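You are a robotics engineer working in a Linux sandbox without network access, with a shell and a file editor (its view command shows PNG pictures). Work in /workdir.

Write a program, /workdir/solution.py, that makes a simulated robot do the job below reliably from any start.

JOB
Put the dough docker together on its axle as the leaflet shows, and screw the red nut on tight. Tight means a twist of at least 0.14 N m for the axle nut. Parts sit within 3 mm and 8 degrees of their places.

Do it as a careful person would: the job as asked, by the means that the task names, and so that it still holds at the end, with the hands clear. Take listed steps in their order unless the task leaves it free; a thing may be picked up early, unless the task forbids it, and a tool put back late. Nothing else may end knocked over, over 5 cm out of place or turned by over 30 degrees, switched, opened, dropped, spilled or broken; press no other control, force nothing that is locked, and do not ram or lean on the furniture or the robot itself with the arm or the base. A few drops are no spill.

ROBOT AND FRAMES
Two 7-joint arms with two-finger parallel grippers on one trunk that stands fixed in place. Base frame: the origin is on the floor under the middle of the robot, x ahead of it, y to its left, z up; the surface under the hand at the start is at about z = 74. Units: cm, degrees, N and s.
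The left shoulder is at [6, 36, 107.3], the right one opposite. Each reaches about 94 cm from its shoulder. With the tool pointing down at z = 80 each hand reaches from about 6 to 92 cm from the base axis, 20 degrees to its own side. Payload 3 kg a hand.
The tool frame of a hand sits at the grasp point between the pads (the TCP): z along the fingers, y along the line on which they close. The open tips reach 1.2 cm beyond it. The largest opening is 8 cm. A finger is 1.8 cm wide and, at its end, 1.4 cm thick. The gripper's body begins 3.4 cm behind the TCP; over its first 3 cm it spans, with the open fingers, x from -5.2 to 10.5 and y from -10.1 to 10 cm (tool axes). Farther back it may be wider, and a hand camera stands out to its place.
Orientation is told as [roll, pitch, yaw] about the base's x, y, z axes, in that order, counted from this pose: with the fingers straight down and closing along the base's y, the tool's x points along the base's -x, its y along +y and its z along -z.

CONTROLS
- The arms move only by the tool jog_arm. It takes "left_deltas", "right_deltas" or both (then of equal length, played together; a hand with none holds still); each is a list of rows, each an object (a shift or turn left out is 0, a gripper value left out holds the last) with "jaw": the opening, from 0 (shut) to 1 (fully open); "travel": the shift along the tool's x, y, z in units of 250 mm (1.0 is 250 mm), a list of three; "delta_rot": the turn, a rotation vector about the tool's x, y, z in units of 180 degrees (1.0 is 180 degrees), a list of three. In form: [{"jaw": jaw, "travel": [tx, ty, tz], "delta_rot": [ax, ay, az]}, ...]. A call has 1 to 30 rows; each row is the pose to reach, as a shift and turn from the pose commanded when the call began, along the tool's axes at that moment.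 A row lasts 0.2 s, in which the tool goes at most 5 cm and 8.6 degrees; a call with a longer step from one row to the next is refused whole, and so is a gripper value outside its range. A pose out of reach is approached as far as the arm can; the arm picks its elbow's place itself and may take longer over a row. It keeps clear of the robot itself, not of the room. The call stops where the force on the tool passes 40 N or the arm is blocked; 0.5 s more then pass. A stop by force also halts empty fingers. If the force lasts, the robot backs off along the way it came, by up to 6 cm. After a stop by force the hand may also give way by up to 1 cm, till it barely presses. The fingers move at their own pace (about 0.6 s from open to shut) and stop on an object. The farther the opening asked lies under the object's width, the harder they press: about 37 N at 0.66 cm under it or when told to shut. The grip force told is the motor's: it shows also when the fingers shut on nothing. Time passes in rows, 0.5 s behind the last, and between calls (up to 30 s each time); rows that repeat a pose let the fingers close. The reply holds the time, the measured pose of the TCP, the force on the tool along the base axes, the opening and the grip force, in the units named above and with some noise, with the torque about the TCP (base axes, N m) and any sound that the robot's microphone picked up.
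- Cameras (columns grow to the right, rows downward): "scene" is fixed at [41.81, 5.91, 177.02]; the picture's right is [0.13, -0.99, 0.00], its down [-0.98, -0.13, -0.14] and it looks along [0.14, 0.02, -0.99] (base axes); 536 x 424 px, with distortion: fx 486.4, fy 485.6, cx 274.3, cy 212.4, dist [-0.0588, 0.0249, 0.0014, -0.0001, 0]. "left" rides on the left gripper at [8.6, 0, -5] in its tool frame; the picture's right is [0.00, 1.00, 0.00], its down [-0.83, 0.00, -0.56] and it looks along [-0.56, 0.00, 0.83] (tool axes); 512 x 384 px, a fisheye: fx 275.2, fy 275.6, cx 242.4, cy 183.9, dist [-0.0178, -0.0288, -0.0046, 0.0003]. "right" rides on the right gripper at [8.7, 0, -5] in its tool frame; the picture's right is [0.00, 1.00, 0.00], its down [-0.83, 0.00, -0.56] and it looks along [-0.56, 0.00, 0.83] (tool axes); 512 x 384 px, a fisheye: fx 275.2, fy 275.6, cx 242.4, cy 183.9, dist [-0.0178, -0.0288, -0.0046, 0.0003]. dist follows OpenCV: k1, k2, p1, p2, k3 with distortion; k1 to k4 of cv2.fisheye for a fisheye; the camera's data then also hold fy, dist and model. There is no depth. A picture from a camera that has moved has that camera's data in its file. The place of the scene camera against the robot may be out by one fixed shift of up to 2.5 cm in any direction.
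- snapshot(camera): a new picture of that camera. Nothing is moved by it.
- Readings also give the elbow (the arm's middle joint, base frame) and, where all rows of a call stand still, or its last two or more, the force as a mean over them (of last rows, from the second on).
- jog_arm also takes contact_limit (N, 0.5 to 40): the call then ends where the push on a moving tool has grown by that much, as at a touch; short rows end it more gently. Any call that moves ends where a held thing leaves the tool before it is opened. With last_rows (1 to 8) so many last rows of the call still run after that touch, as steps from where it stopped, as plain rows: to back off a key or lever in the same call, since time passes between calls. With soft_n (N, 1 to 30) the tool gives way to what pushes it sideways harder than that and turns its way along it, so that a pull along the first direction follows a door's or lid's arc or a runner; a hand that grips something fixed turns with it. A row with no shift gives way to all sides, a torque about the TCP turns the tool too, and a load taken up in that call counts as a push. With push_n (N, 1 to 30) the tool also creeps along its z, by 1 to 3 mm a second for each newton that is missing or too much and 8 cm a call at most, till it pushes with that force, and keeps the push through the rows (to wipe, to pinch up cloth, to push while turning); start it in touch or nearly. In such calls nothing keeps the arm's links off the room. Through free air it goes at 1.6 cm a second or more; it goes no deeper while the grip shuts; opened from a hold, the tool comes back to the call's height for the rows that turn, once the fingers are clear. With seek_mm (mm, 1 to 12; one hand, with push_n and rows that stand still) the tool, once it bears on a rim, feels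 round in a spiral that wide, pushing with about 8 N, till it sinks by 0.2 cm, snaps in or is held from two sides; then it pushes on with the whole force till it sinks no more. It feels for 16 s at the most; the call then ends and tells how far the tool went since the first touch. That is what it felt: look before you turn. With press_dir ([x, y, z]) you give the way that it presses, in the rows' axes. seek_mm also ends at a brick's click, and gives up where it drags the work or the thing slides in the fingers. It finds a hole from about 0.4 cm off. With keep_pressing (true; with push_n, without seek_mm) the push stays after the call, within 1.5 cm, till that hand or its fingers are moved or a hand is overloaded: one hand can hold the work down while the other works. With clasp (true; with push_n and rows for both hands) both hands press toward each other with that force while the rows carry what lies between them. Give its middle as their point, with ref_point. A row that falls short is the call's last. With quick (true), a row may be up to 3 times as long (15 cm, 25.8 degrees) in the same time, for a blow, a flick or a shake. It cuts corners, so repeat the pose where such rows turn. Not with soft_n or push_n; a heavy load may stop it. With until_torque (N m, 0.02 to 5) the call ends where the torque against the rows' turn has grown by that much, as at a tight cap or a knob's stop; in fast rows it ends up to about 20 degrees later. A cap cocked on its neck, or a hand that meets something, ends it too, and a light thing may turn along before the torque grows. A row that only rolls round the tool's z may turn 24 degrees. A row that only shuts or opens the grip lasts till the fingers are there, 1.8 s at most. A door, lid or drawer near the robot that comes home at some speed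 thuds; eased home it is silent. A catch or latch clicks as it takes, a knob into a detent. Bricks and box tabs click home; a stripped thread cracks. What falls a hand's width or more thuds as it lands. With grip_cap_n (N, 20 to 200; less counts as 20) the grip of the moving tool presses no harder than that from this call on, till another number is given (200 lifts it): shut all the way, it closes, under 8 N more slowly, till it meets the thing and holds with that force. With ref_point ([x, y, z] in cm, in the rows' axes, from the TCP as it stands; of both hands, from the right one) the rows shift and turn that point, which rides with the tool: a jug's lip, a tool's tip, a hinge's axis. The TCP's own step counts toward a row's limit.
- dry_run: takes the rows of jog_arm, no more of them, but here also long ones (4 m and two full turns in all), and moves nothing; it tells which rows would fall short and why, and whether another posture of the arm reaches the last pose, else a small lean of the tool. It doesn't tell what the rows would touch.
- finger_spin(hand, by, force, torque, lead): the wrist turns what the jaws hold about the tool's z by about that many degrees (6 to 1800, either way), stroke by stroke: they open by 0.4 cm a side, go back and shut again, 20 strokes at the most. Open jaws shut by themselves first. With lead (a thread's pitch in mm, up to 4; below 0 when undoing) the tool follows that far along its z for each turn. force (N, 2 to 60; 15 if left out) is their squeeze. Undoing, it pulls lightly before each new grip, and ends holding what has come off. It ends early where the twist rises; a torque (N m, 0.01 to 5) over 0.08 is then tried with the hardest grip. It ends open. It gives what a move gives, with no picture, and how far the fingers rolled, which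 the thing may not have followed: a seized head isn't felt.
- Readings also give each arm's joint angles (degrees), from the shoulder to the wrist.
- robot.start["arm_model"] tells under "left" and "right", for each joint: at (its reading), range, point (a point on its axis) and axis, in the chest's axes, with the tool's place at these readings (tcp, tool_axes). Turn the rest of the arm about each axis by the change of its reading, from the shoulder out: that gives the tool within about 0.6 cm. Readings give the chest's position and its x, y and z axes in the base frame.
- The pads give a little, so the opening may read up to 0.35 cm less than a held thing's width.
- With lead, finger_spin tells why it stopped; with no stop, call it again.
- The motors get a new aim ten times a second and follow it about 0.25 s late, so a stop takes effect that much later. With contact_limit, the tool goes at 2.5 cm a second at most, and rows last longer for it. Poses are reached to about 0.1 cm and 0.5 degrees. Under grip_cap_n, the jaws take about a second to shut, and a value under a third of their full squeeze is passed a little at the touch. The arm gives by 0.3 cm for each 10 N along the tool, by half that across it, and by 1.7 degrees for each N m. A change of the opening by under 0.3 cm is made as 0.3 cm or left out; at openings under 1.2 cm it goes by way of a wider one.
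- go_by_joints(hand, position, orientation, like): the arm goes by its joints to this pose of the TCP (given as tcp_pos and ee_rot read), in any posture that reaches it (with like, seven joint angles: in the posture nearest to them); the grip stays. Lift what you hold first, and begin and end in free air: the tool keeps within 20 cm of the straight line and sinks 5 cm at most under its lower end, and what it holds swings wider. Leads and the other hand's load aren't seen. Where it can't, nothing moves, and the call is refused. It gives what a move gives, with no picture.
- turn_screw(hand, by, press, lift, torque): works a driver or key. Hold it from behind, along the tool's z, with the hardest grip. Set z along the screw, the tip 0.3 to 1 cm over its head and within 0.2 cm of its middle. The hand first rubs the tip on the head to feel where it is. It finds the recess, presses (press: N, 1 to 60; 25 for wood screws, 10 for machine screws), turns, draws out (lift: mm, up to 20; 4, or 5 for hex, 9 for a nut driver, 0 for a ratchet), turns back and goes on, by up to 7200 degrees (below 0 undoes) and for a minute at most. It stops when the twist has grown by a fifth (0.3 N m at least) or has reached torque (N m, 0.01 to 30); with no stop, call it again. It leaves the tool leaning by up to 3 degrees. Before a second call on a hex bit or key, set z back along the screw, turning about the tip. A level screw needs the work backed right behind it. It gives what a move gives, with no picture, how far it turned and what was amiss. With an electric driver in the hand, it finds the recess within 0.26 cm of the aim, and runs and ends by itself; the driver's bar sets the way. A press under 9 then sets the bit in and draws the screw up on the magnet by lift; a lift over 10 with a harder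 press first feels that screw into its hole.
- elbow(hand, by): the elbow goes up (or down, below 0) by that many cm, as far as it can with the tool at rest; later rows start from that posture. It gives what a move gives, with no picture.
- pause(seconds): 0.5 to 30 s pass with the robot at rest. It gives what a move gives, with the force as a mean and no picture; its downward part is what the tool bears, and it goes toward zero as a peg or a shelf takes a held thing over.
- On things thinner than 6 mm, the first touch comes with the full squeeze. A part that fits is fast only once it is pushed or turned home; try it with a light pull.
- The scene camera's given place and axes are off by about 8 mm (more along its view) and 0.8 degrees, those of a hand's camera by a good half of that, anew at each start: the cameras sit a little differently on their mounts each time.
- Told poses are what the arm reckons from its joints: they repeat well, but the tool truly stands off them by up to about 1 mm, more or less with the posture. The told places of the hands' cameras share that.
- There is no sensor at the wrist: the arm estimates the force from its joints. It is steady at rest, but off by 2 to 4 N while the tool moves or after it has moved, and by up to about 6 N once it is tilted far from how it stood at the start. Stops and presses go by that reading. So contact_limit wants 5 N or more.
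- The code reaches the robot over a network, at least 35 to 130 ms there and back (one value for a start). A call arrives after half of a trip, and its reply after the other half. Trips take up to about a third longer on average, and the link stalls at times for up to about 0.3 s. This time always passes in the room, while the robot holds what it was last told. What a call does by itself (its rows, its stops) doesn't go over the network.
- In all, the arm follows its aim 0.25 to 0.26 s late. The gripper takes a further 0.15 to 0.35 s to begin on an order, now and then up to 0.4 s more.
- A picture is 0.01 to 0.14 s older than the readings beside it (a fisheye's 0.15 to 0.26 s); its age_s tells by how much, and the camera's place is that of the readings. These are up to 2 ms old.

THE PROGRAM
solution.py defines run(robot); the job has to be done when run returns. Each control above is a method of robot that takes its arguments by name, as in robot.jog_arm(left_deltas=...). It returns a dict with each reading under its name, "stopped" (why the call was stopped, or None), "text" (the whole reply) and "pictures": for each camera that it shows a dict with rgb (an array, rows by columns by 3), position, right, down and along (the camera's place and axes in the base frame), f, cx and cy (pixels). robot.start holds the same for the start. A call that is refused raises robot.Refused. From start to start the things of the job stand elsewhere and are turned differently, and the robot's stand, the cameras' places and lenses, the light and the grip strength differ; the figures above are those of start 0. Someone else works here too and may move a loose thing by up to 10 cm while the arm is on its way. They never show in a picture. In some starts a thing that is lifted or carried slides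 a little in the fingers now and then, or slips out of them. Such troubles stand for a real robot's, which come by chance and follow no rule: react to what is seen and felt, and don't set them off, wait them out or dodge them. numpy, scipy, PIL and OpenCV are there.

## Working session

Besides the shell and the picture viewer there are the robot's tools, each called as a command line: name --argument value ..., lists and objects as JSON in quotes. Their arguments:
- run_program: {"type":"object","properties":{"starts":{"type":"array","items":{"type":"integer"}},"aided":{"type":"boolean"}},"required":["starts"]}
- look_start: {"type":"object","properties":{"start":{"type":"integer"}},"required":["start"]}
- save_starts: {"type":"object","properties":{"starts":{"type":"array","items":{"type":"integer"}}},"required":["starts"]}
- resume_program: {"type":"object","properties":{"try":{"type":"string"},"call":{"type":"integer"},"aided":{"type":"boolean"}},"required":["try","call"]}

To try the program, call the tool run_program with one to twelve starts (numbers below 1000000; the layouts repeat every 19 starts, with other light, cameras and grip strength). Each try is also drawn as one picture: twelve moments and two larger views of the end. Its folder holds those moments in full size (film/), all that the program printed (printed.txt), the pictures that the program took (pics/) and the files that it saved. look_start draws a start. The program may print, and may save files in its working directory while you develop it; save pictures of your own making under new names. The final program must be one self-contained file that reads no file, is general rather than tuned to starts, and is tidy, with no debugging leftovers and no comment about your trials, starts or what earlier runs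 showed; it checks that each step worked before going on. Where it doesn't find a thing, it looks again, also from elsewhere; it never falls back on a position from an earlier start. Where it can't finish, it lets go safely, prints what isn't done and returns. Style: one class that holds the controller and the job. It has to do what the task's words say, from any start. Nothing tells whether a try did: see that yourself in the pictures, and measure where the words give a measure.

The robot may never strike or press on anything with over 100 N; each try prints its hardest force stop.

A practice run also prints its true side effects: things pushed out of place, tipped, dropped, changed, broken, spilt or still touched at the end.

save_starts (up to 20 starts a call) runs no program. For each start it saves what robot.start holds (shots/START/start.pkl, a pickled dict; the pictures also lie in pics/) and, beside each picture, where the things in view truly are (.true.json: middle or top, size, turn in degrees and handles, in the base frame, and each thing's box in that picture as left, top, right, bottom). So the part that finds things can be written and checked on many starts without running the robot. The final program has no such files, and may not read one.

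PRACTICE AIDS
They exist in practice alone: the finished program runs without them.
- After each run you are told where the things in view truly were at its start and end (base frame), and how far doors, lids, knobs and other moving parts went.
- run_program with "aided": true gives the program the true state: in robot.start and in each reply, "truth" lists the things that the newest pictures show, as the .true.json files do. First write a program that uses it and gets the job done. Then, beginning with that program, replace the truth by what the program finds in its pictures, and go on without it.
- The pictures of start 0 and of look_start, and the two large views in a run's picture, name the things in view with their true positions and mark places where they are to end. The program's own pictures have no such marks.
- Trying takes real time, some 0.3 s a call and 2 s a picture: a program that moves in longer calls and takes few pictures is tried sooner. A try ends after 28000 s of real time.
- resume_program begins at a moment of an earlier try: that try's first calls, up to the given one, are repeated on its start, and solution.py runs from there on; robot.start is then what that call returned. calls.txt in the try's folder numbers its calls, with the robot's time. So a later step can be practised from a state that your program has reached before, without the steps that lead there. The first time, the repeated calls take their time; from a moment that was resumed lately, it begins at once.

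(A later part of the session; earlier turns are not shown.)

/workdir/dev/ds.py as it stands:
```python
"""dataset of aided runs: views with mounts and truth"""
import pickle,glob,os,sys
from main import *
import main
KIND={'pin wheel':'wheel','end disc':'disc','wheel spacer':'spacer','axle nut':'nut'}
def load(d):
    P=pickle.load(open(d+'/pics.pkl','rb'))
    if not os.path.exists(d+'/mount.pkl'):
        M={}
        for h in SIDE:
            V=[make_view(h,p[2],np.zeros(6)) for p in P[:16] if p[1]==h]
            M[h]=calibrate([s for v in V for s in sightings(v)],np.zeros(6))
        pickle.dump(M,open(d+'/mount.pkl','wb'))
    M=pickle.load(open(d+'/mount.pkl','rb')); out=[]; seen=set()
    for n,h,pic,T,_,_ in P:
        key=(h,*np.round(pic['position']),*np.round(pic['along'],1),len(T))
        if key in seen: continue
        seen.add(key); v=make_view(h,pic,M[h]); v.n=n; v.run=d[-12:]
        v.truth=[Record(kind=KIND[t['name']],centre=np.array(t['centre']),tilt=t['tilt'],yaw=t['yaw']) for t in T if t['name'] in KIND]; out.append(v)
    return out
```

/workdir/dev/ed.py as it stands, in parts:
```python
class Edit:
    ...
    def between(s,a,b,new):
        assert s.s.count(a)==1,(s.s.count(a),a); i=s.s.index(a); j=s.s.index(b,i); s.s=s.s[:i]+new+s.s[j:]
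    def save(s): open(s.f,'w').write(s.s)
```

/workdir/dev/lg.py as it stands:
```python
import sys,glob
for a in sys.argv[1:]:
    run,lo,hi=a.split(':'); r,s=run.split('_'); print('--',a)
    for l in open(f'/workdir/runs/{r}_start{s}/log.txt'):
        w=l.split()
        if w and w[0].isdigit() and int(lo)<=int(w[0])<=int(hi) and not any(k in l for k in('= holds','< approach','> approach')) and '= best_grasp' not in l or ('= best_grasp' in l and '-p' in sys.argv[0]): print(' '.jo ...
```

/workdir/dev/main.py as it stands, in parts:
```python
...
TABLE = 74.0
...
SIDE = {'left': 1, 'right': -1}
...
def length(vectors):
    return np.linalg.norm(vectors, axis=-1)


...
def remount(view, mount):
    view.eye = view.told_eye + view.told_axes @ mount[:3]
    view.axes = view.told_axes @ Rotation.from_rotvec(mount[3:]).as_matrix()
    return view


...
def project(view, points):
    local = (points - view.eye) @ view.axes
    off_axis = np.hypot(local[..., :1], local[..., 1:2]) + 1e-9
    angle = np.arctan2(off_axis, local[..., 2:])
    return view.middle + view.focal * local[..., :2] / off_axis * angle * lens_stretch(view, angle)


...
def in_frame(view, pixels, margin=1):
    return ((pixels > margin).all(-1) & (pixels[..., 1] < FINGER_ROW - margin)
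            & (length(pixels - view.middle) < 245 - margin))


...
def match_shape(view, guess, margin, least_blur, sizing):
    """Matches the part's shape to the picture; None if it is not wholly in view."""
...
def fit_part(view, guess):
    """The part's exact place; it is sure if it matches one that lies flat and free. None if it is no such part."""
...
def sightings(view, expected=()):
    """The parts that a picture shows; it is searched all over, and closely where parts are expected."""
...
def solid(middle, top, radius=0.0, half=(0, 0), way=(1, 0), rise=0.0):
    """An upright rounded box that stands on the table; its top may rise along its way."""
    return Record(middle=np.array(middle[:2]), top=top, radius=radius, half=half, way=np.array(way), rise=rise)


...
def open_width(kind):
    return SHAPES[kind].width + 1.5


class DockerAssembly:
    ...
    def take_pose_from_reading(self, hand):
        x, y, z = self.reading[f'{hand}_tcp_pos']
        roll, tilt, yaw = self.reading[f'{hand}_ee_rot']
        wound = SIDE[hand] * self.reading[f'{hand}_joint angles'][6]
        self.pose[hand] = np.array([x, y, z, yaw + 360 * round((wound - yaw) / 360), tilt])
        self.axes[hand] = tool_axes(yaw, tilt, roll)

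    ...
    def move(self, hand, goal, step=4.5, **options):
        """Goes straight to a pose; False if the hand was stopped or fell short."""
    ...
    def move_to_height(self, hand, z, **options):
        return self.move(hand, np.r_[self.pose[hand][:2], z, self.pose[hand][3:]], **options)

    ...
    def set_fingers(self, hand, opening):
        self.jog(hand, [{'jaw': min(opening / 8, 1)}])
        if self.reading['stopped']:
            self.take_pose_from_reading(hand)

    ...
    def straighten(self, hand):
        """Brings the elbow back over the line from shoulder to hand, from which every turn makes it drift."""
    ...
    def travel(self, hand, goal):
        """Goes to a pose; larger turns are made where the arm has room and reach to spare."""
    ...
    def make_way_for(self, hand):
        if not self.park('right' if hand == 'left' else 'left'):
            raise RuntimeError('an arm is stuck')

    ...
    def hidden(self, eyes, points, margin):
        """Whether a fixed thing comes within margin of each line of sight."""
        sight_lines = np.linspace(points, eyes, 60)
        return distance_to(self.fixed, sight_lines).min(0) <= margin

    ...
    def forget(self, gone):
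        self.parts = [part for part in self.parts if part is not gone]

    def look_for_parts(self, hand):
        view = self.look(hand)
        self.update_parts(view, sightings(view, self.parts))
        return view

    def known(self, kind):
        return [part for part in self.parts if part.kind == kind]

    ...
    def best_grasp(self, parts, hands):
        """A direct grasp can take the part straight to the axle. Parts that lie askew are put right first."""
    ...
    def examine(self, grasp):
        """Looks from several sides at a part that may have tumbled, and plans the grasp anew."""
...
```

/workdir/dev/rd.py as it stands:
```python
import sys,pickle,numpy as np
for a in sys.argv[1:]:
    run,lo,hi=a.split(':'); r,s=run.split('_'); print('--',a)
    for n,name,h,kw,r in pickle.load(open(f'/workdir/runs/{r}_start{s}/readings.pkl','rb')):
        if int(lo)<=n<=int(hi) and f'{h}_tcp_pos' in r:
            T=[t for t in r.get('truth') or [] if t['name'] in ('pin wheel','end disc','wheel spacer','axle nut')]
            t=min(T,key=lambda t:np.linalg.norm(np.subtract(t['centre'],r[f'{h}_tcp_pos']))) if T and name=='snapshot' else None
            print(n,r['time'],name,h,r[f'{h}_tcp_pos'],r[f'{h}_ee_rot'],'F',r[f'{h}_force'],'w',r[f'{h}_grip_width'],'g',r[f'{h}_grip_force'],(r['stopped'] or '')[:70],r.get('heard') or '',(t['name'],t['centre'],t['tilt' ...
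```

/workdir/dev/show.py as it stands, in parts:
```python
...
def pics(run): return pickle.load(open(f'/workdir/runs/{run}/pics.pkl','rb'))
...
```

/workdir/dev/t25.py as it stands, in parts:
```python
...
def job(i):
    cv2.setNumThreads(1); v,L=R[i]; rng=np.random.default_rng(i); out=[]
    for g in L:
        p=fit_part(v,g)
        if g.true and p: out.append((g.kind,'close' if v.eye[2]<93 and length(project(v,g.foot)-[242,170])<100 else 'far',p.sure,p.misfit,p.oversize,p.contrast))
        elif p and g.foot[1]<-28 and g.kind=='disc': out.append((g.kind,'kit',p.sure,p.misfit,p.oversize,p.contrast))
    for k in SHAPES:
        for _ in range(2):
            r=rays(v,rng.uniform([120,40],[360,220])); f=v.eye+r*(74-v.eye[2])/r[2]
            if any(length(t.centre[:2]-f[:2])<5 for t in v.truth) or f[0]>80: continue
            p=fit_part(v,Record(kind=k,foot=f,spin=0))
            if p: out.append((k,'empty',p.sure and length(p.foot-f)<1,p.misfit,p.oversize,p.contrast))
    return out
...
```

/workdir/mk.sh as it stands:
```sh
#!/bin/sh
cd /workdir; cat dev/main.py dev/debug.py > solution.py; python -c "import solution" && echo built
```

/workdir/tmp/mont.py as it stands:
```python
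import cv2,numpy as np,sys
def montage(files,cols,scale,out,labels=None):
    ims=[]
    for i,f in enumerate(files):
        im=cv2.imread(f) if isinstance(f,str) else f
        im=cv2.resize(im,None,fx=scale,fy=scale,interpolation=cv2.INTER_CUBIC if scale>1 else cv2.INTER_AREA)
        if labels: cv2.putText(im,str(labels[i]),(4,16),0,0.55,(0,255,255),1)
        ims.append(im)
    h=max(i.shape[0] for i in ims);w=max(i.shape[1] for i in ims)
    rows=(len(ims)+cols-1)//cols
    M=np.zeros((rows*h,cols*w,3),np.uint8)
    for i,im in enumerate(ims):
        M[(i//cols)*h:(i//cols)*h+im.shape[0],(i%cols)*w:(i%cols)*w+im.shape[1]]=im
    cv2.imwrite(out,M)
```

```bash
cd /workdir && sed -i "s/and '= best_grasp' not in l or ('= best_grasp' in l and '-p' in sys.argv\[0\])/and ('= best_grasp' not in l or os.environ.get('P'))/; s/import sys,glob/import sys,glob,os/" dev/lg.py && P=1 python dev/lg.py 025_100:130:300 025_100:850:900 025_203:555:625; python dev/rd.py 025_203:568:603
```

```text
-- 025_100:130:300
141 195.6 axle {'left': array([73.24, 1.02]), 'right': array([73.14, 1.05])} mount {'left': array([ 0.04, 0. , -0.33, -0.01, -0. , -0. ]), 'right': array([-0.09, 0.25, 0.14, -0.01, 0. , -0. ])}
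141 195.6 parts [<spacer [ 53.06 -12.26 74. ]> <wheel [85.56 -9.48 74. ]> <spacer [ 64.7 -17.49 74. ]> <spacer [ 66.7 -12.89 74. ]> <spacer [ 74.11 -29.07 74. ]> <wheel [85.07 22.02 74. ]> <wheel [55.91 12.45 7
141 195.6 > make_room
141 195.6 = best_grasp -> <wheel [85.56 -9.48 74. ] right [ 85.47 -9.49 75.69 182.29 20. ] rel=20 sure=True lean=0,0 direct=False cost=5.2>
151 235.6 = best_grasp -> <wheel [85.47 -9.41 74. ] right [ 85.39 -9.41 75.69 182.3 20. ] rel=20 sure=True lean=0,0 direct=False cost=4.6>
151 235.6 > pick <wheel [85.47 -9.41 74. ] right [ 85.39 -9.41 75.69 182.3 20. ] rel=20 sure=True lean=0,0 direct=False cost=4.6>
154 246.7 = lower right 75.69 -> 0.00
156 249.5 < pick True
156 249.5 > set_down right 20
166 268.0 = lower right 75.69 -> 0.00
172 273.9 = best_grasp -> <spacer [ 66.7 -12.89 74. ] right [ 66.59 -12.91 75.72 10. -25. ] rel=-25 sure=True lean=0,0 direct=False cost=7.2>
181 287.0 = best_grasp -> <spacer [ 66.74 -12.85 74. ] left [ 66.63 -12.85 75.72 0. -25. ] rel=-25 sure=True lean=0,0 direct=False cost=6.7>
199 314.3 = best_grasp -> <spacer [ 66.77 -12.92 74. ] right [ 66.67 -12.94 75.72 10. -25. ] rel=-25 sure=True lean=0,0 direct=False cost=7.5>
218 339.9 = best_grasp -> <spacer [ 66.75 -12.86 74. ] left [ 66.63 -12.84 75.74 -10. -30. ] rel=-30 sure=True lean=0,0 direct=False cost=6.8>
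235 365.0 = best_grasp -> <spacer [ 66.8 -12.96 74. ] right [ 66.68 -12.94 75.74 -10. -30. ] rel=-30 sure=True lean=0,0 direct=False cost=7.4>
253 391.3 > add_part disc
253 391.3 = best_grasp -> <disc [64.6 10.78 74. ] right [64.6 10.78 75.45 50. 0. ] rel=0 sure=True lean=0,0 direct=True cost=0.5>
253 391.3 = best_grasp -> <disc [64.6 10.78 74. ] right [64.6 10.78 75.45 50. 0. ] rel=0 sure=True lean=0,0 direct=True cost=0.5>
264 404.5 = best_grasp -> <disc [64.59 10.74 74. ] right [64.59 10.74 75.45 50. 0. ] rel=0 sure=True lean=0,0 direct=True cost=0.0>
264 404.5 > pick <disc [64.59 10.74 74. ] right [64.59 10.74 75.45 50. 0. ] rel=0 sure=True lean=0,0 direct=True cost=0.0>
267 411.7 = lower right 75.45 -> 0.00
269 414.4 < pick True
276 422.8 > thread_on right disc
278 424.0 HELD end disc centre-tcp [ 0.06 -0.15 -1. ] tilt 0 w 3.27
280 429.1 = lower right 86.60 15 -> 0.00
281 430.1 < thread_on True
284 432.1 = top_score right disc -> 1.00
284 432.1 > add_part wheel
284 432.1 = best_grasp -> <wheel [69.58 29.88 74. ] left [ 69.58 29.88 75.45 -26.5 0. ] rel=0 sure=True lean=0,0 direct=True cost=0.5>
284 432.1 = best_grasp -> <wheel [69.58 29.88 74. ] left [ 69.58 29.88 75.45 -26.5 0. ] rel=0 sure=True lean=0,0 direct=True cost=0.5>
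-- 025_100:850:900
850 1227.8 < pick True
855 1234.0 > thread_on right spacer
857 1235.1 HELD wheel spacer centre-tcp [ 0.06 -0.15 -0.9 ] tilt 0 w 1.81
859 1240.2 = lower right 86.70 15 -> 0.00
860 1241.4 < thread_on True
863 1243.5 = top_score right spacer -> 1.00
863 1243.5 > add_part wheel
863 1243.5 = best_grasp -> <wheel [85.87 -1.02 74. ] right [ 84.93 -1.35 75.72 199.59 25. ] rel=25 sure=True lean=0,0 direct=False cost=13.2>
863 1243.5 = best_grasp -> <wheel [85.87 -1.02 74. ] right [ 84.93 -1.35 75.72 199.59 25. ] rel=25 sure=True lean=0,0 direct=False cost=13.2>
875 1264.1 = best_grasp -> <wheel [85.86 -0.98 74. ] right [ 84.91 -1.32 75.72 199.62 25. ] rel=25 sure=True lean=0,0 direct=False cost=12.9>
875 1264.1 > pick <wheel [85.86 -0.98 74. ] right [ 84.91 -1.32 75.72 199.62 25. ] rel=25 sure=True lean=0,0 direct=False cost=12.9>
878 1271.7 = lower right 75.72 -> 0.00
880 1274.4 < pick False
883 1276.9 = best_grasp -> None
883 1276.9 > search wheel 1
893 1294.8 = best_grasp -> None
900 1306.4 = best_grasp -> None
-- 025_203:555:625
555 801.2 = lower right 75.45 -> 0.00
557 803.9 < pick True
563 810.4 > thread_on right wheel
565 811.4 HELD pin wheel centre-tcp [ 0.12 -0.04 -1. ] tilt 0 w 4.72
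567 816.2 = lower right 87.70 15 -> 0.00
568 817.8 < thread_on True
571 820.0 = top_score right wheel -> 0.89
571 820.0 > add_part disc
571 820.0 = best_grasp -> <disc [ 62.18 -53.52 74. ] right [ 62.1 -53.64 75.75 -120. 35. ] rel=35 sure=True lean=0,0 direct=False cost=6.0>
571 820.0 = best_grasp -> <disc [ 62.18 -53.52 74. ] right [ 62.1 -53.64 75.75 -120. 35. ] rel=35 sure=True lean=0,0 direct=False cost=6.0>
580 846.0 ! go_by_joints right stopped (right hand): the force on the tool passed its limit at 49 N (the readings are from after the stop) pos [62.22 -53.07 86.86] w 4.68 {'stopped (right hand)': 'the force on 
581 846.9 ! jog_arm right row 1 (right hand): the force on the tool passed its limit at 54 N (the readings are from after the stop) pos [62.62 -53.19 86.78] w 4.68 {}
581 846.9 = best_grasp -> <disc [ 62.18 -53.52 74. ] right [ 62.11 -53.62 75.74 60. -30. ] rel=-30 sure=True lean=0,0 direct=False cost=6.0>
588 866.2 ! jog_arm right row 1 (right hand): the force on the tool passed its limit at 41 N (the readings are from after the stop) pos [62.37 -53.05 86.83] w 4.68 {}
588 866.2 = best_grasp -> <disc [ 62.18 -53.52 74. ] right [ 62.11 -53.62 75.74 60. -30. ] rel=-30 sure=True lean=0,0 direct=False cost=7.6>
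590 873.9 ! jog_arm right row 1 (right hand): the force on the tool passed its limit at 40 N (the readings are from after the stop) pos [62.78 -52.98 86.39] w 4.79 {}
590 873.9 = best_grasp -> <disc [ 62.18 -53.52 74. ] right [ 61.91 -53.98 75.69 -120. 20. ] rel=20 sure=True lean=0,0 direct=False cost=7.7>
598 893.5 ! go_by_joints right stopped (right hand): the force on the tool passed its limit at 54 N (the readings are from after the stop) pos [62.23 -53.20 86.90] w 4.79 {'stopped (right hand)': 'the force on 
598 893.5 = best_grasp -> <disc [ 62.18 -53.52 74. ] right [ 62.1 -53.64 75.75 -120. 35. ] rel=35 sure=True lean=0,0 direct=False cost=7.8>
601 901.1 ! jog_arm right row 1 (right hand): the force on the tool passed its limit at 49 N (the readings are from after the stop) pos [62.40 -53.40 86.77] w 4.75 {}
601 901.1 = best_grasp -> <disc [57.21 -5.07 74. ] right [ 56.66 -4.97 75.72 -10. -25. ] rel=-25 sure=True lean=0,0 direct=False cost=8.1>
601 901.1 = best_grasp -> <disc [57.21 -5.07 74. ] right [ 56.66 -4.97 75.72 -10. -25. ] rel=-25 sure=True lean=0,0 direct=False cost=8.1>
613 925.5 = best_grasp -> <disc [56.6 -5. 74. ] right [ 56.5 -4.98 75.72 -10. -25. ] rel=-25 sure=False lean=0,0 direct=False cost=-0.3>
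613 925.5 > pick <disc [56.6 -5. 74. ] right [ 56.5 -4.98 75.72 -10. -25. ] rel=-25 sure=False lean=0,0 direct=False cost=-0.3>
616 937.2 = lower right 75.72 -> 0.00
618 940.0 < pick True
618 940.0 > set_down right -25
624 949.6 = lower right 75.72 -> 0.00
-- 025_203:568:603
568 817.8 jog_arm right [63.29, 6.0, 87.67] [-0.1, 0.3, -0.2] F [-0.4, 0.4, -0.2] w 6.19 g 0.1   
569 818.9 jog_arm right [63.27, 6.04, 93.36] [-0.2, 0.3, -0.2] F [-1.1, 0.5, -2.4] w 6.19 g 0.0   
570 820.0 pause right [63.27, 6.04, 93.37] [-0.1, 0.3, -0.2] F [-1.3, 1.0, -0.9] w 6.19 g 0.0   
572 831.5 jog_arm right [63.27, 6.04, 93.37] [-0.1, 0.3, -0.2] F [-1.3, 1.1, -0.8] w 4.72 g 0.0   
573 832.4 jog_arm right [63.3, 6.05, 94.83] [-0.1, 0.3, -0.2] F [-1.5, 0.9, -2.6] w 4.72 g 0.2   
574 835.0 jog_arm right [61.22, -17.96, 94.89] [-0.1, 0.3, -0.2] F [0.2, 0.3, -2.3] w 4.72 g 0.2   
575 837.0 jog_arm right [61.11, -18.08, 85.28] [-0.1, 0.3, -0.2] F [0.5, -1.9, -1.9] w 4.72 g 0.2   
576 840.8 jog_arm right [61.15, -18.09, 85.33] [0.0, 0.0, -120.1] F [-0.5, 1.4, 0.3] w 4.72 g 0.2   
577 841.6 go_by_joints right [61.13, -18.08, 85.26] [0.0, -0.1, -119.9] F [-1.0, 1.9, -1.2] w 4.72 g 0.0   
578 842.5 jog_arm right [61.15, -18.03, 86.7] [0.0, -0.1, -119.8] F [-1.2, 0.8, -2.7] w 4.72 g 0.0   
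579 844.7 jog_arm right [62.19, -52.91, 86.81] [0.1, 35.9, -118.9] F [0.6, 13.0, 1.1] w 4.64 g 0.0   
580 846.0 go_by_joints right [62.22, -53.07, 86.86] [1.4, 35.9, -117.2] F [-0.6, 2.3, 2.3] w 4.68 g 0.1 stopped (right hand): the force on the tool passed its limit at 49 N (  
581 846.9 jog_arm right [62.62, -53.19, 86.78] [2.3, 35.8, -117.5] F [-2.3, -1.0, 4.6] w 4.68 g 0.1 stopped in row 1 (right hand): the force on the tool passed its limit   
582 853.5 jog_arm right [62.62, -53.19, 86.79] [2.1, 36.0, -117.5] F [-2.3, -1.6, -0.9] w 4.72 g 0.1   
583 855.9 jog_arm right [62.15, -17.51, 86.68] [-0.5, 0.2, -117.7] F [-1.3, 0.7, -0.3] w 4.72 g 0.0   
584 856.7 go_by_joints right [62.15, -17.52, 86.67] [0.0, 0.2, -117.7] F [-0.3, 0.9, -1.1] w 4.72 g 0.0   
585 857.5 jog_arm right [62.14, -17.52, 86.77] [0.0, 0.3, -117.7] F [-0.7, 0.3, -1.1] w 4.72 g 0.1   
586 863.0 jog_arm right [62.08, -17.72, 86.75] [-0.1, 0.2, 60.0] F [0.8, -0.6, -0.9] w 4.72 g 0.1   
587 865.2 jog_arm right [62.15, -52.93, 86.81] [-0.1, -30.5, 61.2] F [-1.2, 14.0, 2.7] w 4.61 g 0.1   
588 866.2 jog_arm right [62.37, -53.05, 86.83] [-1.0, -30.7, 61.8] F [-2.3, 2.1, 3.4] w 4.68 g 0.1 stopped in row 1 (right hand): the force on the tool passed its limit   
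589 872.9 jog_arm right [62.44, -53.08, 86.82] [-1.0, -30.8, 61.8] F [0.0, -2.2, -1.2] w 4.79 g 0.3   
590 873.9 jog_arm right [62.78, -52.98, 86.39] [-1.5, -30.2, 62.0] F [-2.8, -1.3, 1.4] w 4.79 g 0.0 stopped in row 1 (right hand): the force on the tool passed its limit   
591 879.2 jog_arm right [62.78, -52.98, 86.39] [-1.4, -30.3, 61.8] F [-3.2, -0.1, 3.9] w 4.79 g 0.1   
592 881.6 jog_arm right [62.3, -17.81, 86.57] [0.5, -0.1, 61.7] F [0.2, 1.4, -0.9] w 4.79 g 0.1   
593 882.5 jog_arm right [62.29, -17.84, 86.68] [0.0, -0.3, 61.7] F [-0.5, 0.5, -0.5] w 4.79 g 0.0   
594 888.1 jog_arm right [62.14, -17.84, 86.7] [0.1, 0.2, -120.2] F [-1.3, 0.1, -2.4] w 4.79 g 0.1   
595 888.9 go_by_joints right [62.17, -17.74, 86.74] [0.1, 0.2, -120.2] F [0.0, 1.4, -2.5] w 4.79 g 0.0   
596 889.8 jog_arm right [62.08, -17.72, 86.64] [0.1, 0.2, -120.2] F [-0.9, 0.6, -1.0] w 4.79 g 0.1   
597 892.2 jog_arm right [62.14, -53.01, 86.83] [-0.4, 20.3, -118.7] F [-3.1, 19.6, 3.7] w 4.68 g 0.0   
598 893.5 go_by_joints right [62.23, -53.2, 86.9] [0.4, 20.4, -117.7] F [-2.0, 3.5, 4.7] w 4.79 g 0.1 stopped (right hand): the force on the tool passed its limit at 54 N (  
599 899.1 jog_arm right [62.24, -53.19, 86.91] [0.1, 20.4, -118.0] F [-1.3, 3.5, 4.2] w 4.79 g 0.1   
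600 900.2 jog_arm right [62.19, -53.32, 86.9] [-0.1, 35.2, -119.6] F [1.2, 7.0, 4.6] w 4.79 g 0.1   
601 901.1 jog_arm right [62.4, -53.4, 86.77] [2.4, 35.6, -117.7] F [-3.3, 2.6, 2.7] w 4.75 g 0.0 stopped in row 1 (right hand): the force on the tool passed its limit   
602 911.3 jog_arm right [62.42, -53.4, 86.78] [1.9, 35.6, -118.2] F [-3.3, 3.4, 3.9] w 4.75 g 0.1   
603 913.6 jog_arm right [57.6, -19.43, 86.82] [-0.9, 0.1, -118.2] F [-1.0, -0.9, -1.5] w 4.79 g 0.0   
```

```bash
cd /workdir && python - <<'E'
import sys; sys.path.insert(0,'dev')
from ds import *
from mont import montage
E
cd dev && export OMP_NUM_THREADS=1 OPENBLAS_NUM_THREADS=1 && cat > t30.py <<'E'
from ds import *
sys.path.insert(0,'/workdir/tmp'); from mont import montage
np.set_printoptions(precision=2,suppress=True,linewidth=200)
V=load('../runs/025_start203'); ims=[]
for v in V:
    px=project(v,np.array([62.18,-53.52,74.4]))
    if in_frame(v,px):
        p=fit_part(v,Record(kind='disc',foot=np.array([62.18,-53.52,74.]),spin=0))
        print(v.n,px,p and (p.sure,p.misfit,p.oversize))
        im=np.ascontiguousarray(v.rgb[...,::-1]); cv2.circle(im,tuple(px.astype(int).tolist()),22,(0,0,255),1)
        if p: ims.append(im)
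sc=cv2.imread(sorted(glob.glob('../runs/025_start203/film/*'))[0]); ims=ims[:3]+[cv2.resize(sc,(512,384))]
montage(ims,2,1.4,'../tmp/a.png',list(range(len(ims))))
E
python t30.py
```

```text
29 [ 59.69 220.66] (np.False_, np.float64(0.24761954372278316), np.float64(0.21517064765274713))
36 [ 15.6  113.75] (np.False_, np.float64(0.3421192752109345), np.float64(0.04238270770515255))Traceback (most recent call last):
  File "<stdin>", line 3, in <module>
ModuleNotFoundError: No module named 'mont'
```

View /workdir/tmp/a.png

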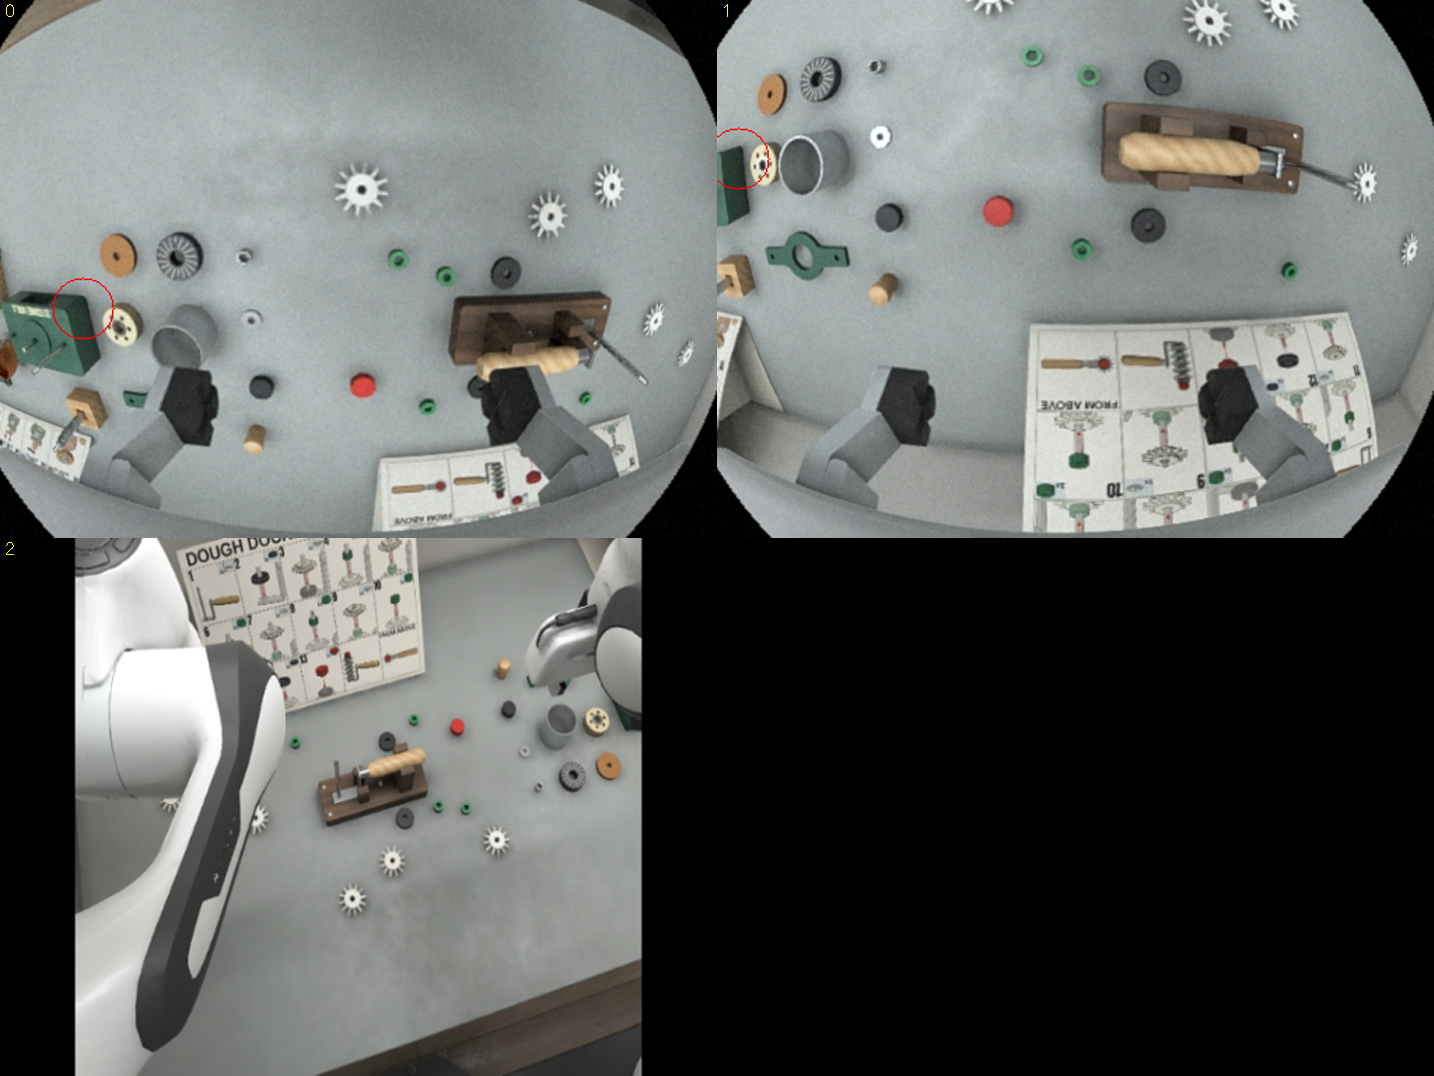

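```bash
cd /workdir && P=1 python dev/lg.py 025_203:138:200 025_201:590:740 | cut -c1-190; python - <<'E'
import pickle,numpy as np
S={}
for p in pickle.load(open('/workdir/runs/025_start203/pics.pkl','rb')):
    for t in p[3]:
        if t['centre'][1]<-25: S[t['name']]=(t['centre'],t.get('size'))
for k,v in S.items(): print(k,v)
E
```

```text
-- 025_203:138:200
138 220.4 = best_grasp -> <disc [71.34 -5.67 74. ] right [ 71.41 -5.67 75.64 180. -15. ] rel=-15 sure=True lean=0,0 direct=False cost=4.2>
138 220.4 > pick <disc [71.34 -5.67 74. ] right [ 71.41 -5.67 75.64 180. -15. ] rel=-15 sure=True lean=0,0 direct=False cost=4.2>
141 235.7 = lower right 75.64 -> 0.00
143 238.4 < pick True
143 238.4 > set_down right -15
152 254.4 = lower right 75.64 -> 0.00
158 259.8 = best_grasp -> <disc [57.19 -5.05 74. ] left [ 57.06 -5.05 75.74 0. -30. ] rel=-30 sure=True lean=0,0 direct=False cost=6.6>
172 285.9 = best_grasp -> None
172 285.9 > add_part disc
172 285.9 = best_grasp -> <disc [45.21 -9.98 74. ] left [ 45.21 -9.98 75.45 -60. 0. ] rel=0 sure=True lean=0,0 direct=True cost=0.8>
172 285.9 = best_grasp -> <disc [45.21 -9.98 74. ] left [ 45.21 -9.98 75.45 -60. 0. ] rel=0 sure=True lean=0,0 direct=True cost=0.8>
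182 298.6 = best_grasp -> <disc [45.26 -9.95 74. ] left [ 45.26 -9.95 75.45 -60. 0. ] rel=0 sure=True lean=0,0 direct=True cost=0.0>
182 298.6 > pick <disc [45.26 -9.95 74. ] left [ 45.26 -9.95 75.45 -60. 0. ] rel=0 sure=True lean=0,0 direct=True cost=0.0>
185 305.8 = lower left 75.45 -> 0.00
187 308.5 < pick True
194 317.6 > thread_on left disc
196 318.7 HELD end disc centre-tcp [ 0.02 -0.07 -1.1 ] tilt 0 w 3.20
197 321.6 ! jog_arm left row 7 (left hand): the force on the tool changed by as much as was asked pos [63.48 5.99 89.51] w 3.20 {}
197 321.6 = lower left 86.60 15 -> 2.91
198 330.6 ! jog_arm left row 6 (left hand): it sank and bears again, or is held from two sides pos [63.05 5.97 85.98] w 3.20 {'the left tool went since the first touch': [-0.4, 0.01, 0.02]}
199 331.6 = feel_for_axle left -> 3.53
200 333.0 = lower left 86.60 15 -> 0.00
-- 025_201:590:740
596 890.2 = best_grasp -> <wheel [80.37 23.09 74. ] left [80.37 23.09 75.45 -6.06 0. ] rel=0 sure=True lean=0,0 direct=True cost=0.0>
596 890.2 > pick <wheel [80.37 23.09 74. ] left [80.37 23.09 75.45 -6.06 0. ] rel=0 sure=True lean=0,0 direct=True cost=0.0>
599 897.5 = lower left 75.45 -> 0.00
601 900.3 < pick True
605 905.4 ! jog_arm left row 2 (left hand): the held thing left the tool pos [68.73 15.63 94.93] w 3.72 {'heard': 'thud'}
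605 905.4 > regain left wheel
610 913.3 = lower left 90.00 -> 0.00
615 917.9 = top_score left wheel -> 0.12
624 927.4 = top_score left wheel -> 0.09
624 927.4 < regain False
627 929.6 = best_grasp -> <wheel [68.67 13.46 74. ] left [ 68.68 13.55 75.69 -97.29 -20. ] rel=-20 sure=True lean=0,0 direct=False cost=5.0>
627 929.6 = best_grasp -> <wheel [68.67 13.46 74. ] left [ 68.68 13.55 75.69 -97.29 -20. ] rel=-20 sure=True lean=0,0 direct=False cost=5.0>
636 944.4 = best_grasp -> <wheel [68.66 13.39 74. ] left [ 68.67 13.48 75.69 -97.43 -20. ] rel=-20 sure=True lean=0,0 direct=False cost=4.3>
636 944.4 > pick <wheel [68.66 13.39 74. ] left [ 68.67 13.48 75.69 -97.43 -20. ] rel=-20 sure=True lean=0,0 direct=False cost=4.3>
639 953.8 = lower left 75.69 -> 0.00
641 956.8 < pick True
641 956.8 > set_down left -20
644 963.8 = lower left 75.69 -> 0.00
650 969.6 = best_grasp -> <wheel [68.31 17.98 74. ] left [ 68.31 17.98 75.45 -89.62 0. ] rel=0 sure=True lean=0,0 direct=True cost=0.4>
650 969.6 = best_grasp -> <wheel [68.31 17.98 74. ] left [ 68.31 17.98 75.45 -89.62 0. ] rel=0 sure=True lean=0,0 direct=True cost=0.4>
654 973.3 = best_grasp -> <wheel [68.3 18. 74. ] left [ 68.3 18. 75.45 -89.64 0. ] rel=0 sure=True lean=0,0 direct=True cost=0.2>
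654 973.3 > pick <wheel [68.3 18. 74. ] left [ 68.3 18. 75.45 -89.64 0. ] rel=0 sure=True lean=0,0 direct=True cost=0.2>
657 980.4 = lower left 75.45 -> 0.00
659 983.4 < pick True
667 994.0 > thread_on left wheel
669 995.1 HELD pin wheel centre-tcp [-0.03 -0.01 -0.8 ] tilt 4 w 4.74
671 1000.1 = lower left 87.70 15 -> 0.00
672 1001.4 < thread_on True
675 1003.5 = top_score left wheel -> 0.96
675 1003.5 > add_part disc
675 1003.5 = best_grasp -> <disc [ 78.53 -25.69 74. ] right [ 78.53 -25.65 75.59 90. 10. ] rel=10 sure=True lean=0,0 direct=False cost=4.2>
675 1003.5 = best_grasp -> <disc [ 78.53 -25.69 74. ] right [ 78.53 -25.65 75.59 90. 10. ] rel=10 sure=True lean=0,0 direct=False cost=4.2>
693 1030.1 = best_grasp -> <disc [ 78.51 -25.66 74. ] right [ 78.51 -25.62 75.59 90. 10. ] rel=10 sure=True lean=0,0 direct=False cost=3.7>
693 1030.1 > pick <disc [ 78.51 -25.66 74. ] right [ 78.51 -25.62 75.59 90. 10. ] rel=10 sure=True lean=0,0 direct=False cost=3.7>
696 1038.8 = lower right 75.59 -> 0.00
698 1041.8 < pick True
698 1041.8 > set_down right 10
699 1043.2 ! jog_arm right row 1 (right hand): the held thing left the tool pos [78.58 -25.57 85.18] w 2.28 {'heard': 'thud'}
702 1045.6 = best_grasp -> <disc [ 78.95 -25.54 74. ] right [ 78.95 -25.5 75.59 90. 10. ] rel=10 sure=True lean=0,0 direct=False cost=4.1>
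702 1045.6 = best_grasp -> <disc [ 78.95 -25.54 74. ] right [ 78.95 -25.5 75.59 90. 10. ] rel=10 sure=True lean=0,0 direct=False cost=4.1>
706 1052.4 = best_grasp -> <disc [ 78.95 -25.55 74. ] right [ 78.95 -25.51 75.59 90. 10. ] rel=10 sure=True lean=0,0 direct=False cost=3.8>
706 1052.4 > pick <disc [ 78.95 -25.55 74. ] right [ 78.95 -25.51 75.59 90. 10. ] rel=10 sure=True lean=0,0 direct=False cost=3.8>
709 1061.4 = lower right 75.59 -> 0.00
711 1063.7 < pick True
711 1063.7 > set_down right 10
716 1073.8 = lower right 75.59 -> 0.00
722 1079.4 = best_grasp -> <disc [ 72.28 -19.99 74. ] right [ 72.28 -19.99 75.45 50. 0. ] rel=0 sure=True lean=0,0 direct=True cost=2.0>
722 1079.4 = best_grasp -> <disc [ 72.28 -19.99 74. ] right [ 72.28 -19.99 75.45 50. 0. ] rel=0 sure=True lean=0,0 direct=True cost=2.0>
726 1083.2 = best_grasp -> <disc [ 72.29 -20.02 74. ] right [ 72.29 -20.02 75.45 50. 0. ] rel=0 sure=True lean=0,0 direct=True cost=1.5>
726 1083.2 > pick <disc [ 72.29 -20.02 74. ] right [ 72.29 -20.02 75.45 50. 0. ] rel=0 sure=True lean=0,0 direct=True cost=1.5>
729 1090.5 = lower right 75.45 -> 0.00
731 1093.3 < pick True
738 1104.3 > thread_on right disc
740 1105.5 HELD end disc centre-tcp [ 0.01 0.12 -1.1 ] tilt 0 w 3.24
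stone spring ([55.3, -31.5, 74.8], [1.3, 1.3, 1.6])
stone casing ([63.8, -38.5, 76.6], [5.9, 5.9, 5.3])
bed stone ([55.3, -38.5, 74.8], [4.7, 4.7, 1.6])
crank washer ([62.3, -31.5, 74.2], [2.1, 2.1, 0.5])
crank nut ([70.3, -31.0, 74.9], [2.7, 2.7, 1.7])
crank grip ([77.8, -32.5, 75.9], [2.5, 2.5, 3.8])
```

```bash
cd /workdir/dev && export OMP_NUM_THREADS=1 OPENBLAS_NUM_THREADS=1 && cat > t31.py <<'E'
from ds import *
sys.path.insert(0,'/workdir/tmp'); from mont import montage
np.set_printoptions(precision=2,suppress=True,linewidth=200)
ims=[]
for run,ns in (('025_start203',(172,613)),('024_start108',range(500,600))):
  for v in load('../runs/'+run):
    if v.n in ns and v.eye[2]<90 and length(v.eye[:2]-[57,-5])<15:
        g=Record(kind='disc',foot=np.array([57.2,-5.1,74.]),spin=0); px=project(v,g.foot)
        r=match_shape(v,g,.6,.2,False); p=r and match_shape(v,r,.3,0,True)
        print(v.n,px,r and (r.foot,r.misfit),p and (p.foot,p.misfit,p.oversize),[(s.foot,s.sure) for s in sightings(v) if s.kind=='disc'])
        im=np.ascontiguousarray(v.rgb[...,::-1]); ims.append(im)
montage(ims[:4],2,1.4,'../tmp/a.png',list(range(len(ims))))
E
python t31.py
```

```text
172 [238.8   96.01] (array([57.14, -5.06, 74.  ]), np.float64(0.6045971831172894)) (array([57.21, -5.07, 74.  ]), np.float64(0.5262554246837858), np.float64(0.00013473662289301786)) [(array([56.4, -5. , 74. ]), np.False_)]
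613 [249.11 114.05] (array([57.1, -5. , 74. ]), np.float64(0.5702131441926122)) (array([57.15, -5.02, 74.  ]), np.float64(0.4574334692067759), np.float64(0.0037595925432112962)) [(array([56.6, -5. , 74. ]), np.False_)]
533 [239.5  118.63] (array([57.26, -5.01, 74.  ]), np.float64(0.5450714998584968)) (array([57.3 , -5.01, 74.  ]), np.float64(0.4978761672589424), np.float64(0.0021744111560357774)) [(array([56.8, -5.2, 74. ]), np.False_), (array([60.6, -9. , 74. ]), np.False_)]
556 [245.08 100.13] (array([57.13, -5.  , 74.  ]), np.float64(0.5346337849187514)) (array([57.18, -5.01, 74.  ]), np.float64(0.43445710708987595), np.float64(0.0031246397886549385)) [(array([56.6, -4.8, 74. ]), np.False_), (array([61., -9., 74.]), np.False_)]
578 [225.78 238.99] (array([57.36, -5.13, 74.  ]), np.float64(0.5823244132981948)) (array([57.44, -4.37, 74.  ]), np.float64(0.48177964717102595), np.float64(-0.004517022908854753)) [(array([51.99, -0.33, 74.  ]), np.True_), (array([60.4,  3.2, 74. ]), np.False_), (array([60.6,  8.2, 74. ]), np.False_)]
```

View /workdir/tmp/a.png

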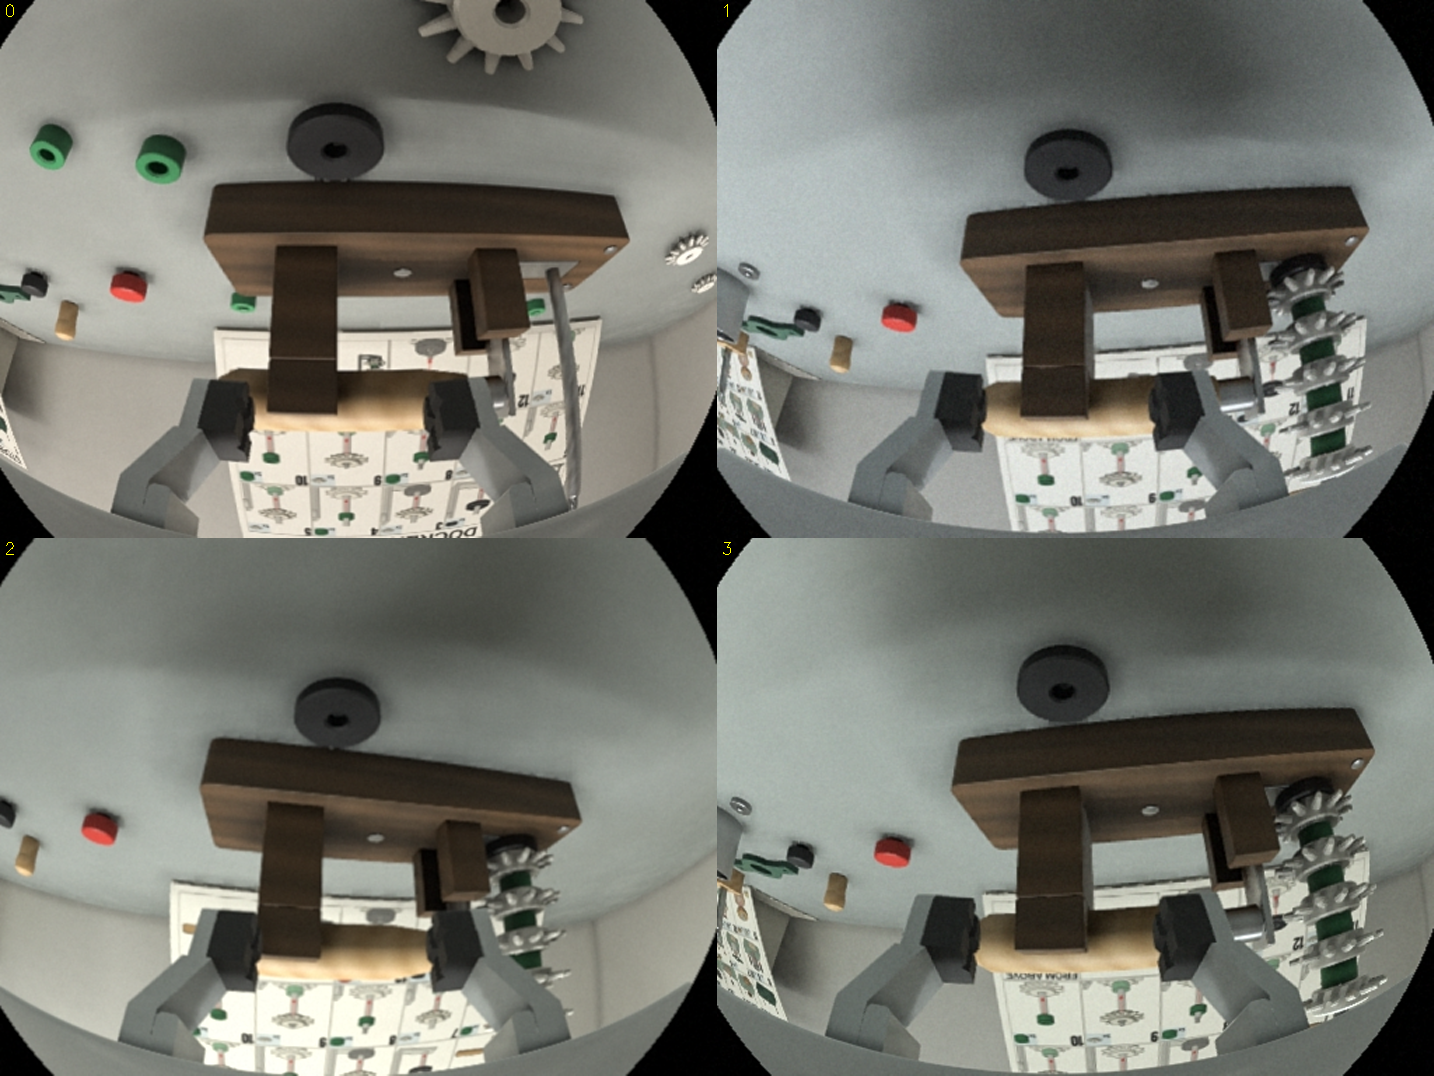

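```bash
cd /workdir && export OMP_NUM_THREADS=1 OPENBLAS_NUM_THREADS=1 && python - <<'E'
import sys; sys.path.insert(0,'dev'); from ed import Edit; e=Edit()
e.rep("""    return remount(told, mount)
""","""    tint = np.log((cv2.blur(np.float32(told.rgb), (5, 5)) + 8) / (told.white + 8))
    told.brown = ndimage.binary_dilation(tint[..., 0] - tint[..., 2] > .22, iterations=3)
    return remount(told, mount)
""")
e.rep("""    used = near & (in_frame(view, pixels) | between_fingers)
    if used.sum() < max(.85 * near.sum(), 30):
        return None
    seen = view.rgb[tuple(pixels[used, ::-1].astype(int).T)] @ (shape.channel / view.white)
""","""    used = near & (in_frame(view, pixels) | between_fingers)
    if guess.kind != 'nut':
        used[used] = ~view.brown[tuple(pixels[used, ::-1].astype(int).T)]
    if used.sum() < max(.8 * near.sum(), 30):
        return None
    seen = view.rgb[tuple(pixels[used, ::-1].astype(int).T)] @ (shape.channel / view.white)
""")
# work area
e.rep("WALL_BEHIND, WALL_BESIDE = 40.0, 49.5\n","""# Distances from the axle: to the walls, to the other kit's tall things, and as far as a part may stray.
WALL_BEHIND, WALL_BESIDE, OTHER_KIT, WORK_RADIUS = 40.0, 49.5, 55.0, 45.0
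""")
e.rep("""        walls = [solid(axle + middle, 200, half=half) for middle, half in
                 [((WALL_BEHIND + 50, 0), (50, 100)), ((0, WALL_BESIDE + 50), (100, 50))]]
""","""        walls = [solid(axle + (WALL_BEHIND + 50, 0), 200, half=(50, 100)),
                 solid(axle + (0, WALL_BESIDE + 50), 200, half=(100, 50)),
                 solid(axle - (0, OTHER_KIT + 50), TABLE + 22, half=(100, 50))]
""")
e.rep("""        seen = [part for part in seen if not self.hidden(view.eye, part.foot + [0, 0, .8], 0 if part.sure else .4)
                and (""","""        seen = [part for part in seen if length(part.foot[:2] - self.stack.middle) < WORK_RADIUS
                and not self.hidden(view.eye, part.foot + [0, 0, .8], 0 if part.sure else .4)
                and (""")
e.rep("""            self.take_pose_from_reading(hand)

    def cross(""","""            self.take_pose_from_reading(hand)
        return not self.reading['stopped']

    def cross(""")
e.rep("""        arrived = self.move_to_height(hand, z) and self.move(hand, np.r_[goal[:2], z, goal[3:]])
        self.straighten(hand)
        return arrived
""","""        return self.move_to_height(hand, z) and self.move(hand, np.r_[goal[:2], z, goal[3:]]) and self.straighten(hand)
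""")
e.between("        view = None\n        for _ in range(5):","    def examine(self",'''        for _ in range(5):
            grasp = self.best_grasp(wanted(), SIDE)
            if not grasp:
                break
            hand, aim = grasp.hand, grasp.part
            self.make_way_for(hand)
            self.set_fingers(hand, open_width(aim.kind))
            if self.travel(hand, grasp.pose + [0, 0, 8, 0, 0]):
                self.look_for_parts(hand)
                self.forget(aim)
                closer = self.best_grasp([part for part in self.known(aim.kind) if length(part.foot - aim.foot) < 1.5], [hand])
                if closer:
                    return closer
            self.failed[hand].append(grasp.pose)
        return None

''')
e.save()
E
grep -n "def straighten" -A16 dev/main.py; ./mk.sh; cd dev; python t31.py; sed -i 's/,p.contrast))/,0))/; s/v,L=R\[i\];/v,L=R[i]; v.brown=make_view(0,dict(rgb=v.rgb,right=[1,0,0],down=[0,1,0],along=[0,0,1],dist=0,position=[0,0,0],f=1,fy=1,cx=0,cy=0),np.zeros(6)).brown;/' t25.py; time python t25.py
```

```text
545:    def straighten(self, hand):
546-        """Brings the elbow back over the line from shoulder to hand, from which every turn makes it drift."""
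547-        joints, pose = self.reading[f'{hand}_joint angles'], self.pose[hand]
548-        if abs(joints[2]) > 8 + abs(pose[4]) / 2:
549-            roll = arm_posture(self.shoulder[hand], pose[None])[2][0]
550-            like = np.array([roll - SIDE[hand] * pose[3], joints[1], 0, joints[3], 0, joints[5], roll])
551-            try:
552-                self.reading = self.robot.go_by_joints(hand=hand, position=pose[:3].tolist(), like=like.tolist(),
553-                                                       orientation=[0, float(pose[4]), float((pose[3] + 180) % 360 - 180)])
554-            except self.robot.Refused:
555-                self.reading = self.robot.elbow(hand=hand, by=10)
556-            self.take_pose_from_reading(hand)
557-        return not self.reading['stopped']
558-
559-    def cross(self, hand, goal, lowest):
560-        """Goes over to the goal's place and turn, as low as all that is in the way allows."""
561-        path, worth = np.linspace(self.pose[hand], goal, 25), {}
built
172 [238.8   96.01] (array([57.18, -5.07, 74.  ]), np.float64(0.5436385984520296)) (array([57.2 , -5.07, 74.  ]), np.float64(0.5207233741285867), np.float64(-0.0017611196593427347)) [(array([56.4, -5. , 74. ]), np.False_)]
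613 [249.11 114.05] (array([57.19, -5.02, 74.  ]), np.float64(0.2884879350515304)) (array([57.19, -5.02, 74.  ]), np.float64(0.30056204827881294), np.float64(0.01544160017453259)) [(array([57.19, -5.02, 74.  ]), np.True_)]
533 [239.5  118.63] (array([57.34, -5.01, 74.  ]), np.float64(0.27981985351381145)) (array([57.34, -5.01, 74.  ]), np.float64(0.28338423297016063), np.float64(0.01389357701827608)) [(array([57.34, -5.01, 74.  ]), np.True_)]
556 [245.08 100.13] (array([57.22, -5.01, 74.  ]), np.float64(0.282598564678978)) (array([57.2 , -5.01, 74.  ]), np.float64(0.3050006781702211), np.float64(0.008614746716996802)) [(array([57.2 , -5.01, 74.  ]), np.True_)]
578 [225.78 238.99] (array([54.66, -4.64, 74.  ]), np.float64(0.2210751869574767)) (array([55.56, -3.56, 74.  ]), np.float64(0.3630037226384953), np.float64(-0.2449877204705901)) [(array([51.99, -0.33, 74.  ]), np.True_)]
disc close 31 sure 31 misfit [0.14 0.2  0.29] size [-0.01  0.01  0.03] contrast of sure [0. 0. 0. 0.] 
disc far 271 sure 256 misfit [0.09 0.19 0.66] size [-0.2   0.01  0.15] contrast of sure [0. 0. 0. 0.] 
disc empty 177 sure 0 misfit [0.16 0.52 0.7 ] size [-0.4  -0.23  0.29] contrast of sure  
disc kit 123 sure 0 misfit [0.12 0.38 0.68] size [-0.39 -0.13  0.18] contrast of sure  []
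wheel close 74 sure 73 misfit [0.22 0.28 0.68] size [-0.02  0.    0.06] contrast of sure [0. 0. 0. 0.] 
wheel far 565 sure 530 misfit [0.16 0.28 0.7 ] size [-0.09  0.    0.17] contrast of sure [0. 0. 0. 0.] 
wheel empty 206 sure 5 misfit [0.21 0.48 0.7 ] size [-0.4  -0.12  0.27] contrast of sure [0. 0. 0. 0.] 
spacer close 58 sure 58 misfit [0.1  0.13 0.2 ] size [-0.01  0.01  0.02] contrast of sure [0. 0. 0. 0.] 
spacer far 466 sure 459 misfit [0.06 0.12 0.44] size [-0.25 -0.    0.02] contrast of sure [0. 0. 0. 0.] 
spacer empty 2 sure 0 misfit [0.46 0.55 0.65] size [-0.35 -0.17  0.02] contrast of sure  
nut close 11 sure 11 misfit [0.08 0.1  0.12] size [-0.01 -0.    0.01] contrast of sure [0. 0. 0. 0.] 
nut far 179 sure 178 misfit [0.04 0.07 0.35] size [-0.36 -0.01  0.02] contrast of sure [0. 0. 0. 0.] 
nut empty 54 sure 0 misfit [0.28 0.6  0.69] size [-0.36  0.01  0.28] contrast of sure  
real	2m30.062s
user	4m22.906s
sys	0m4.063s
```

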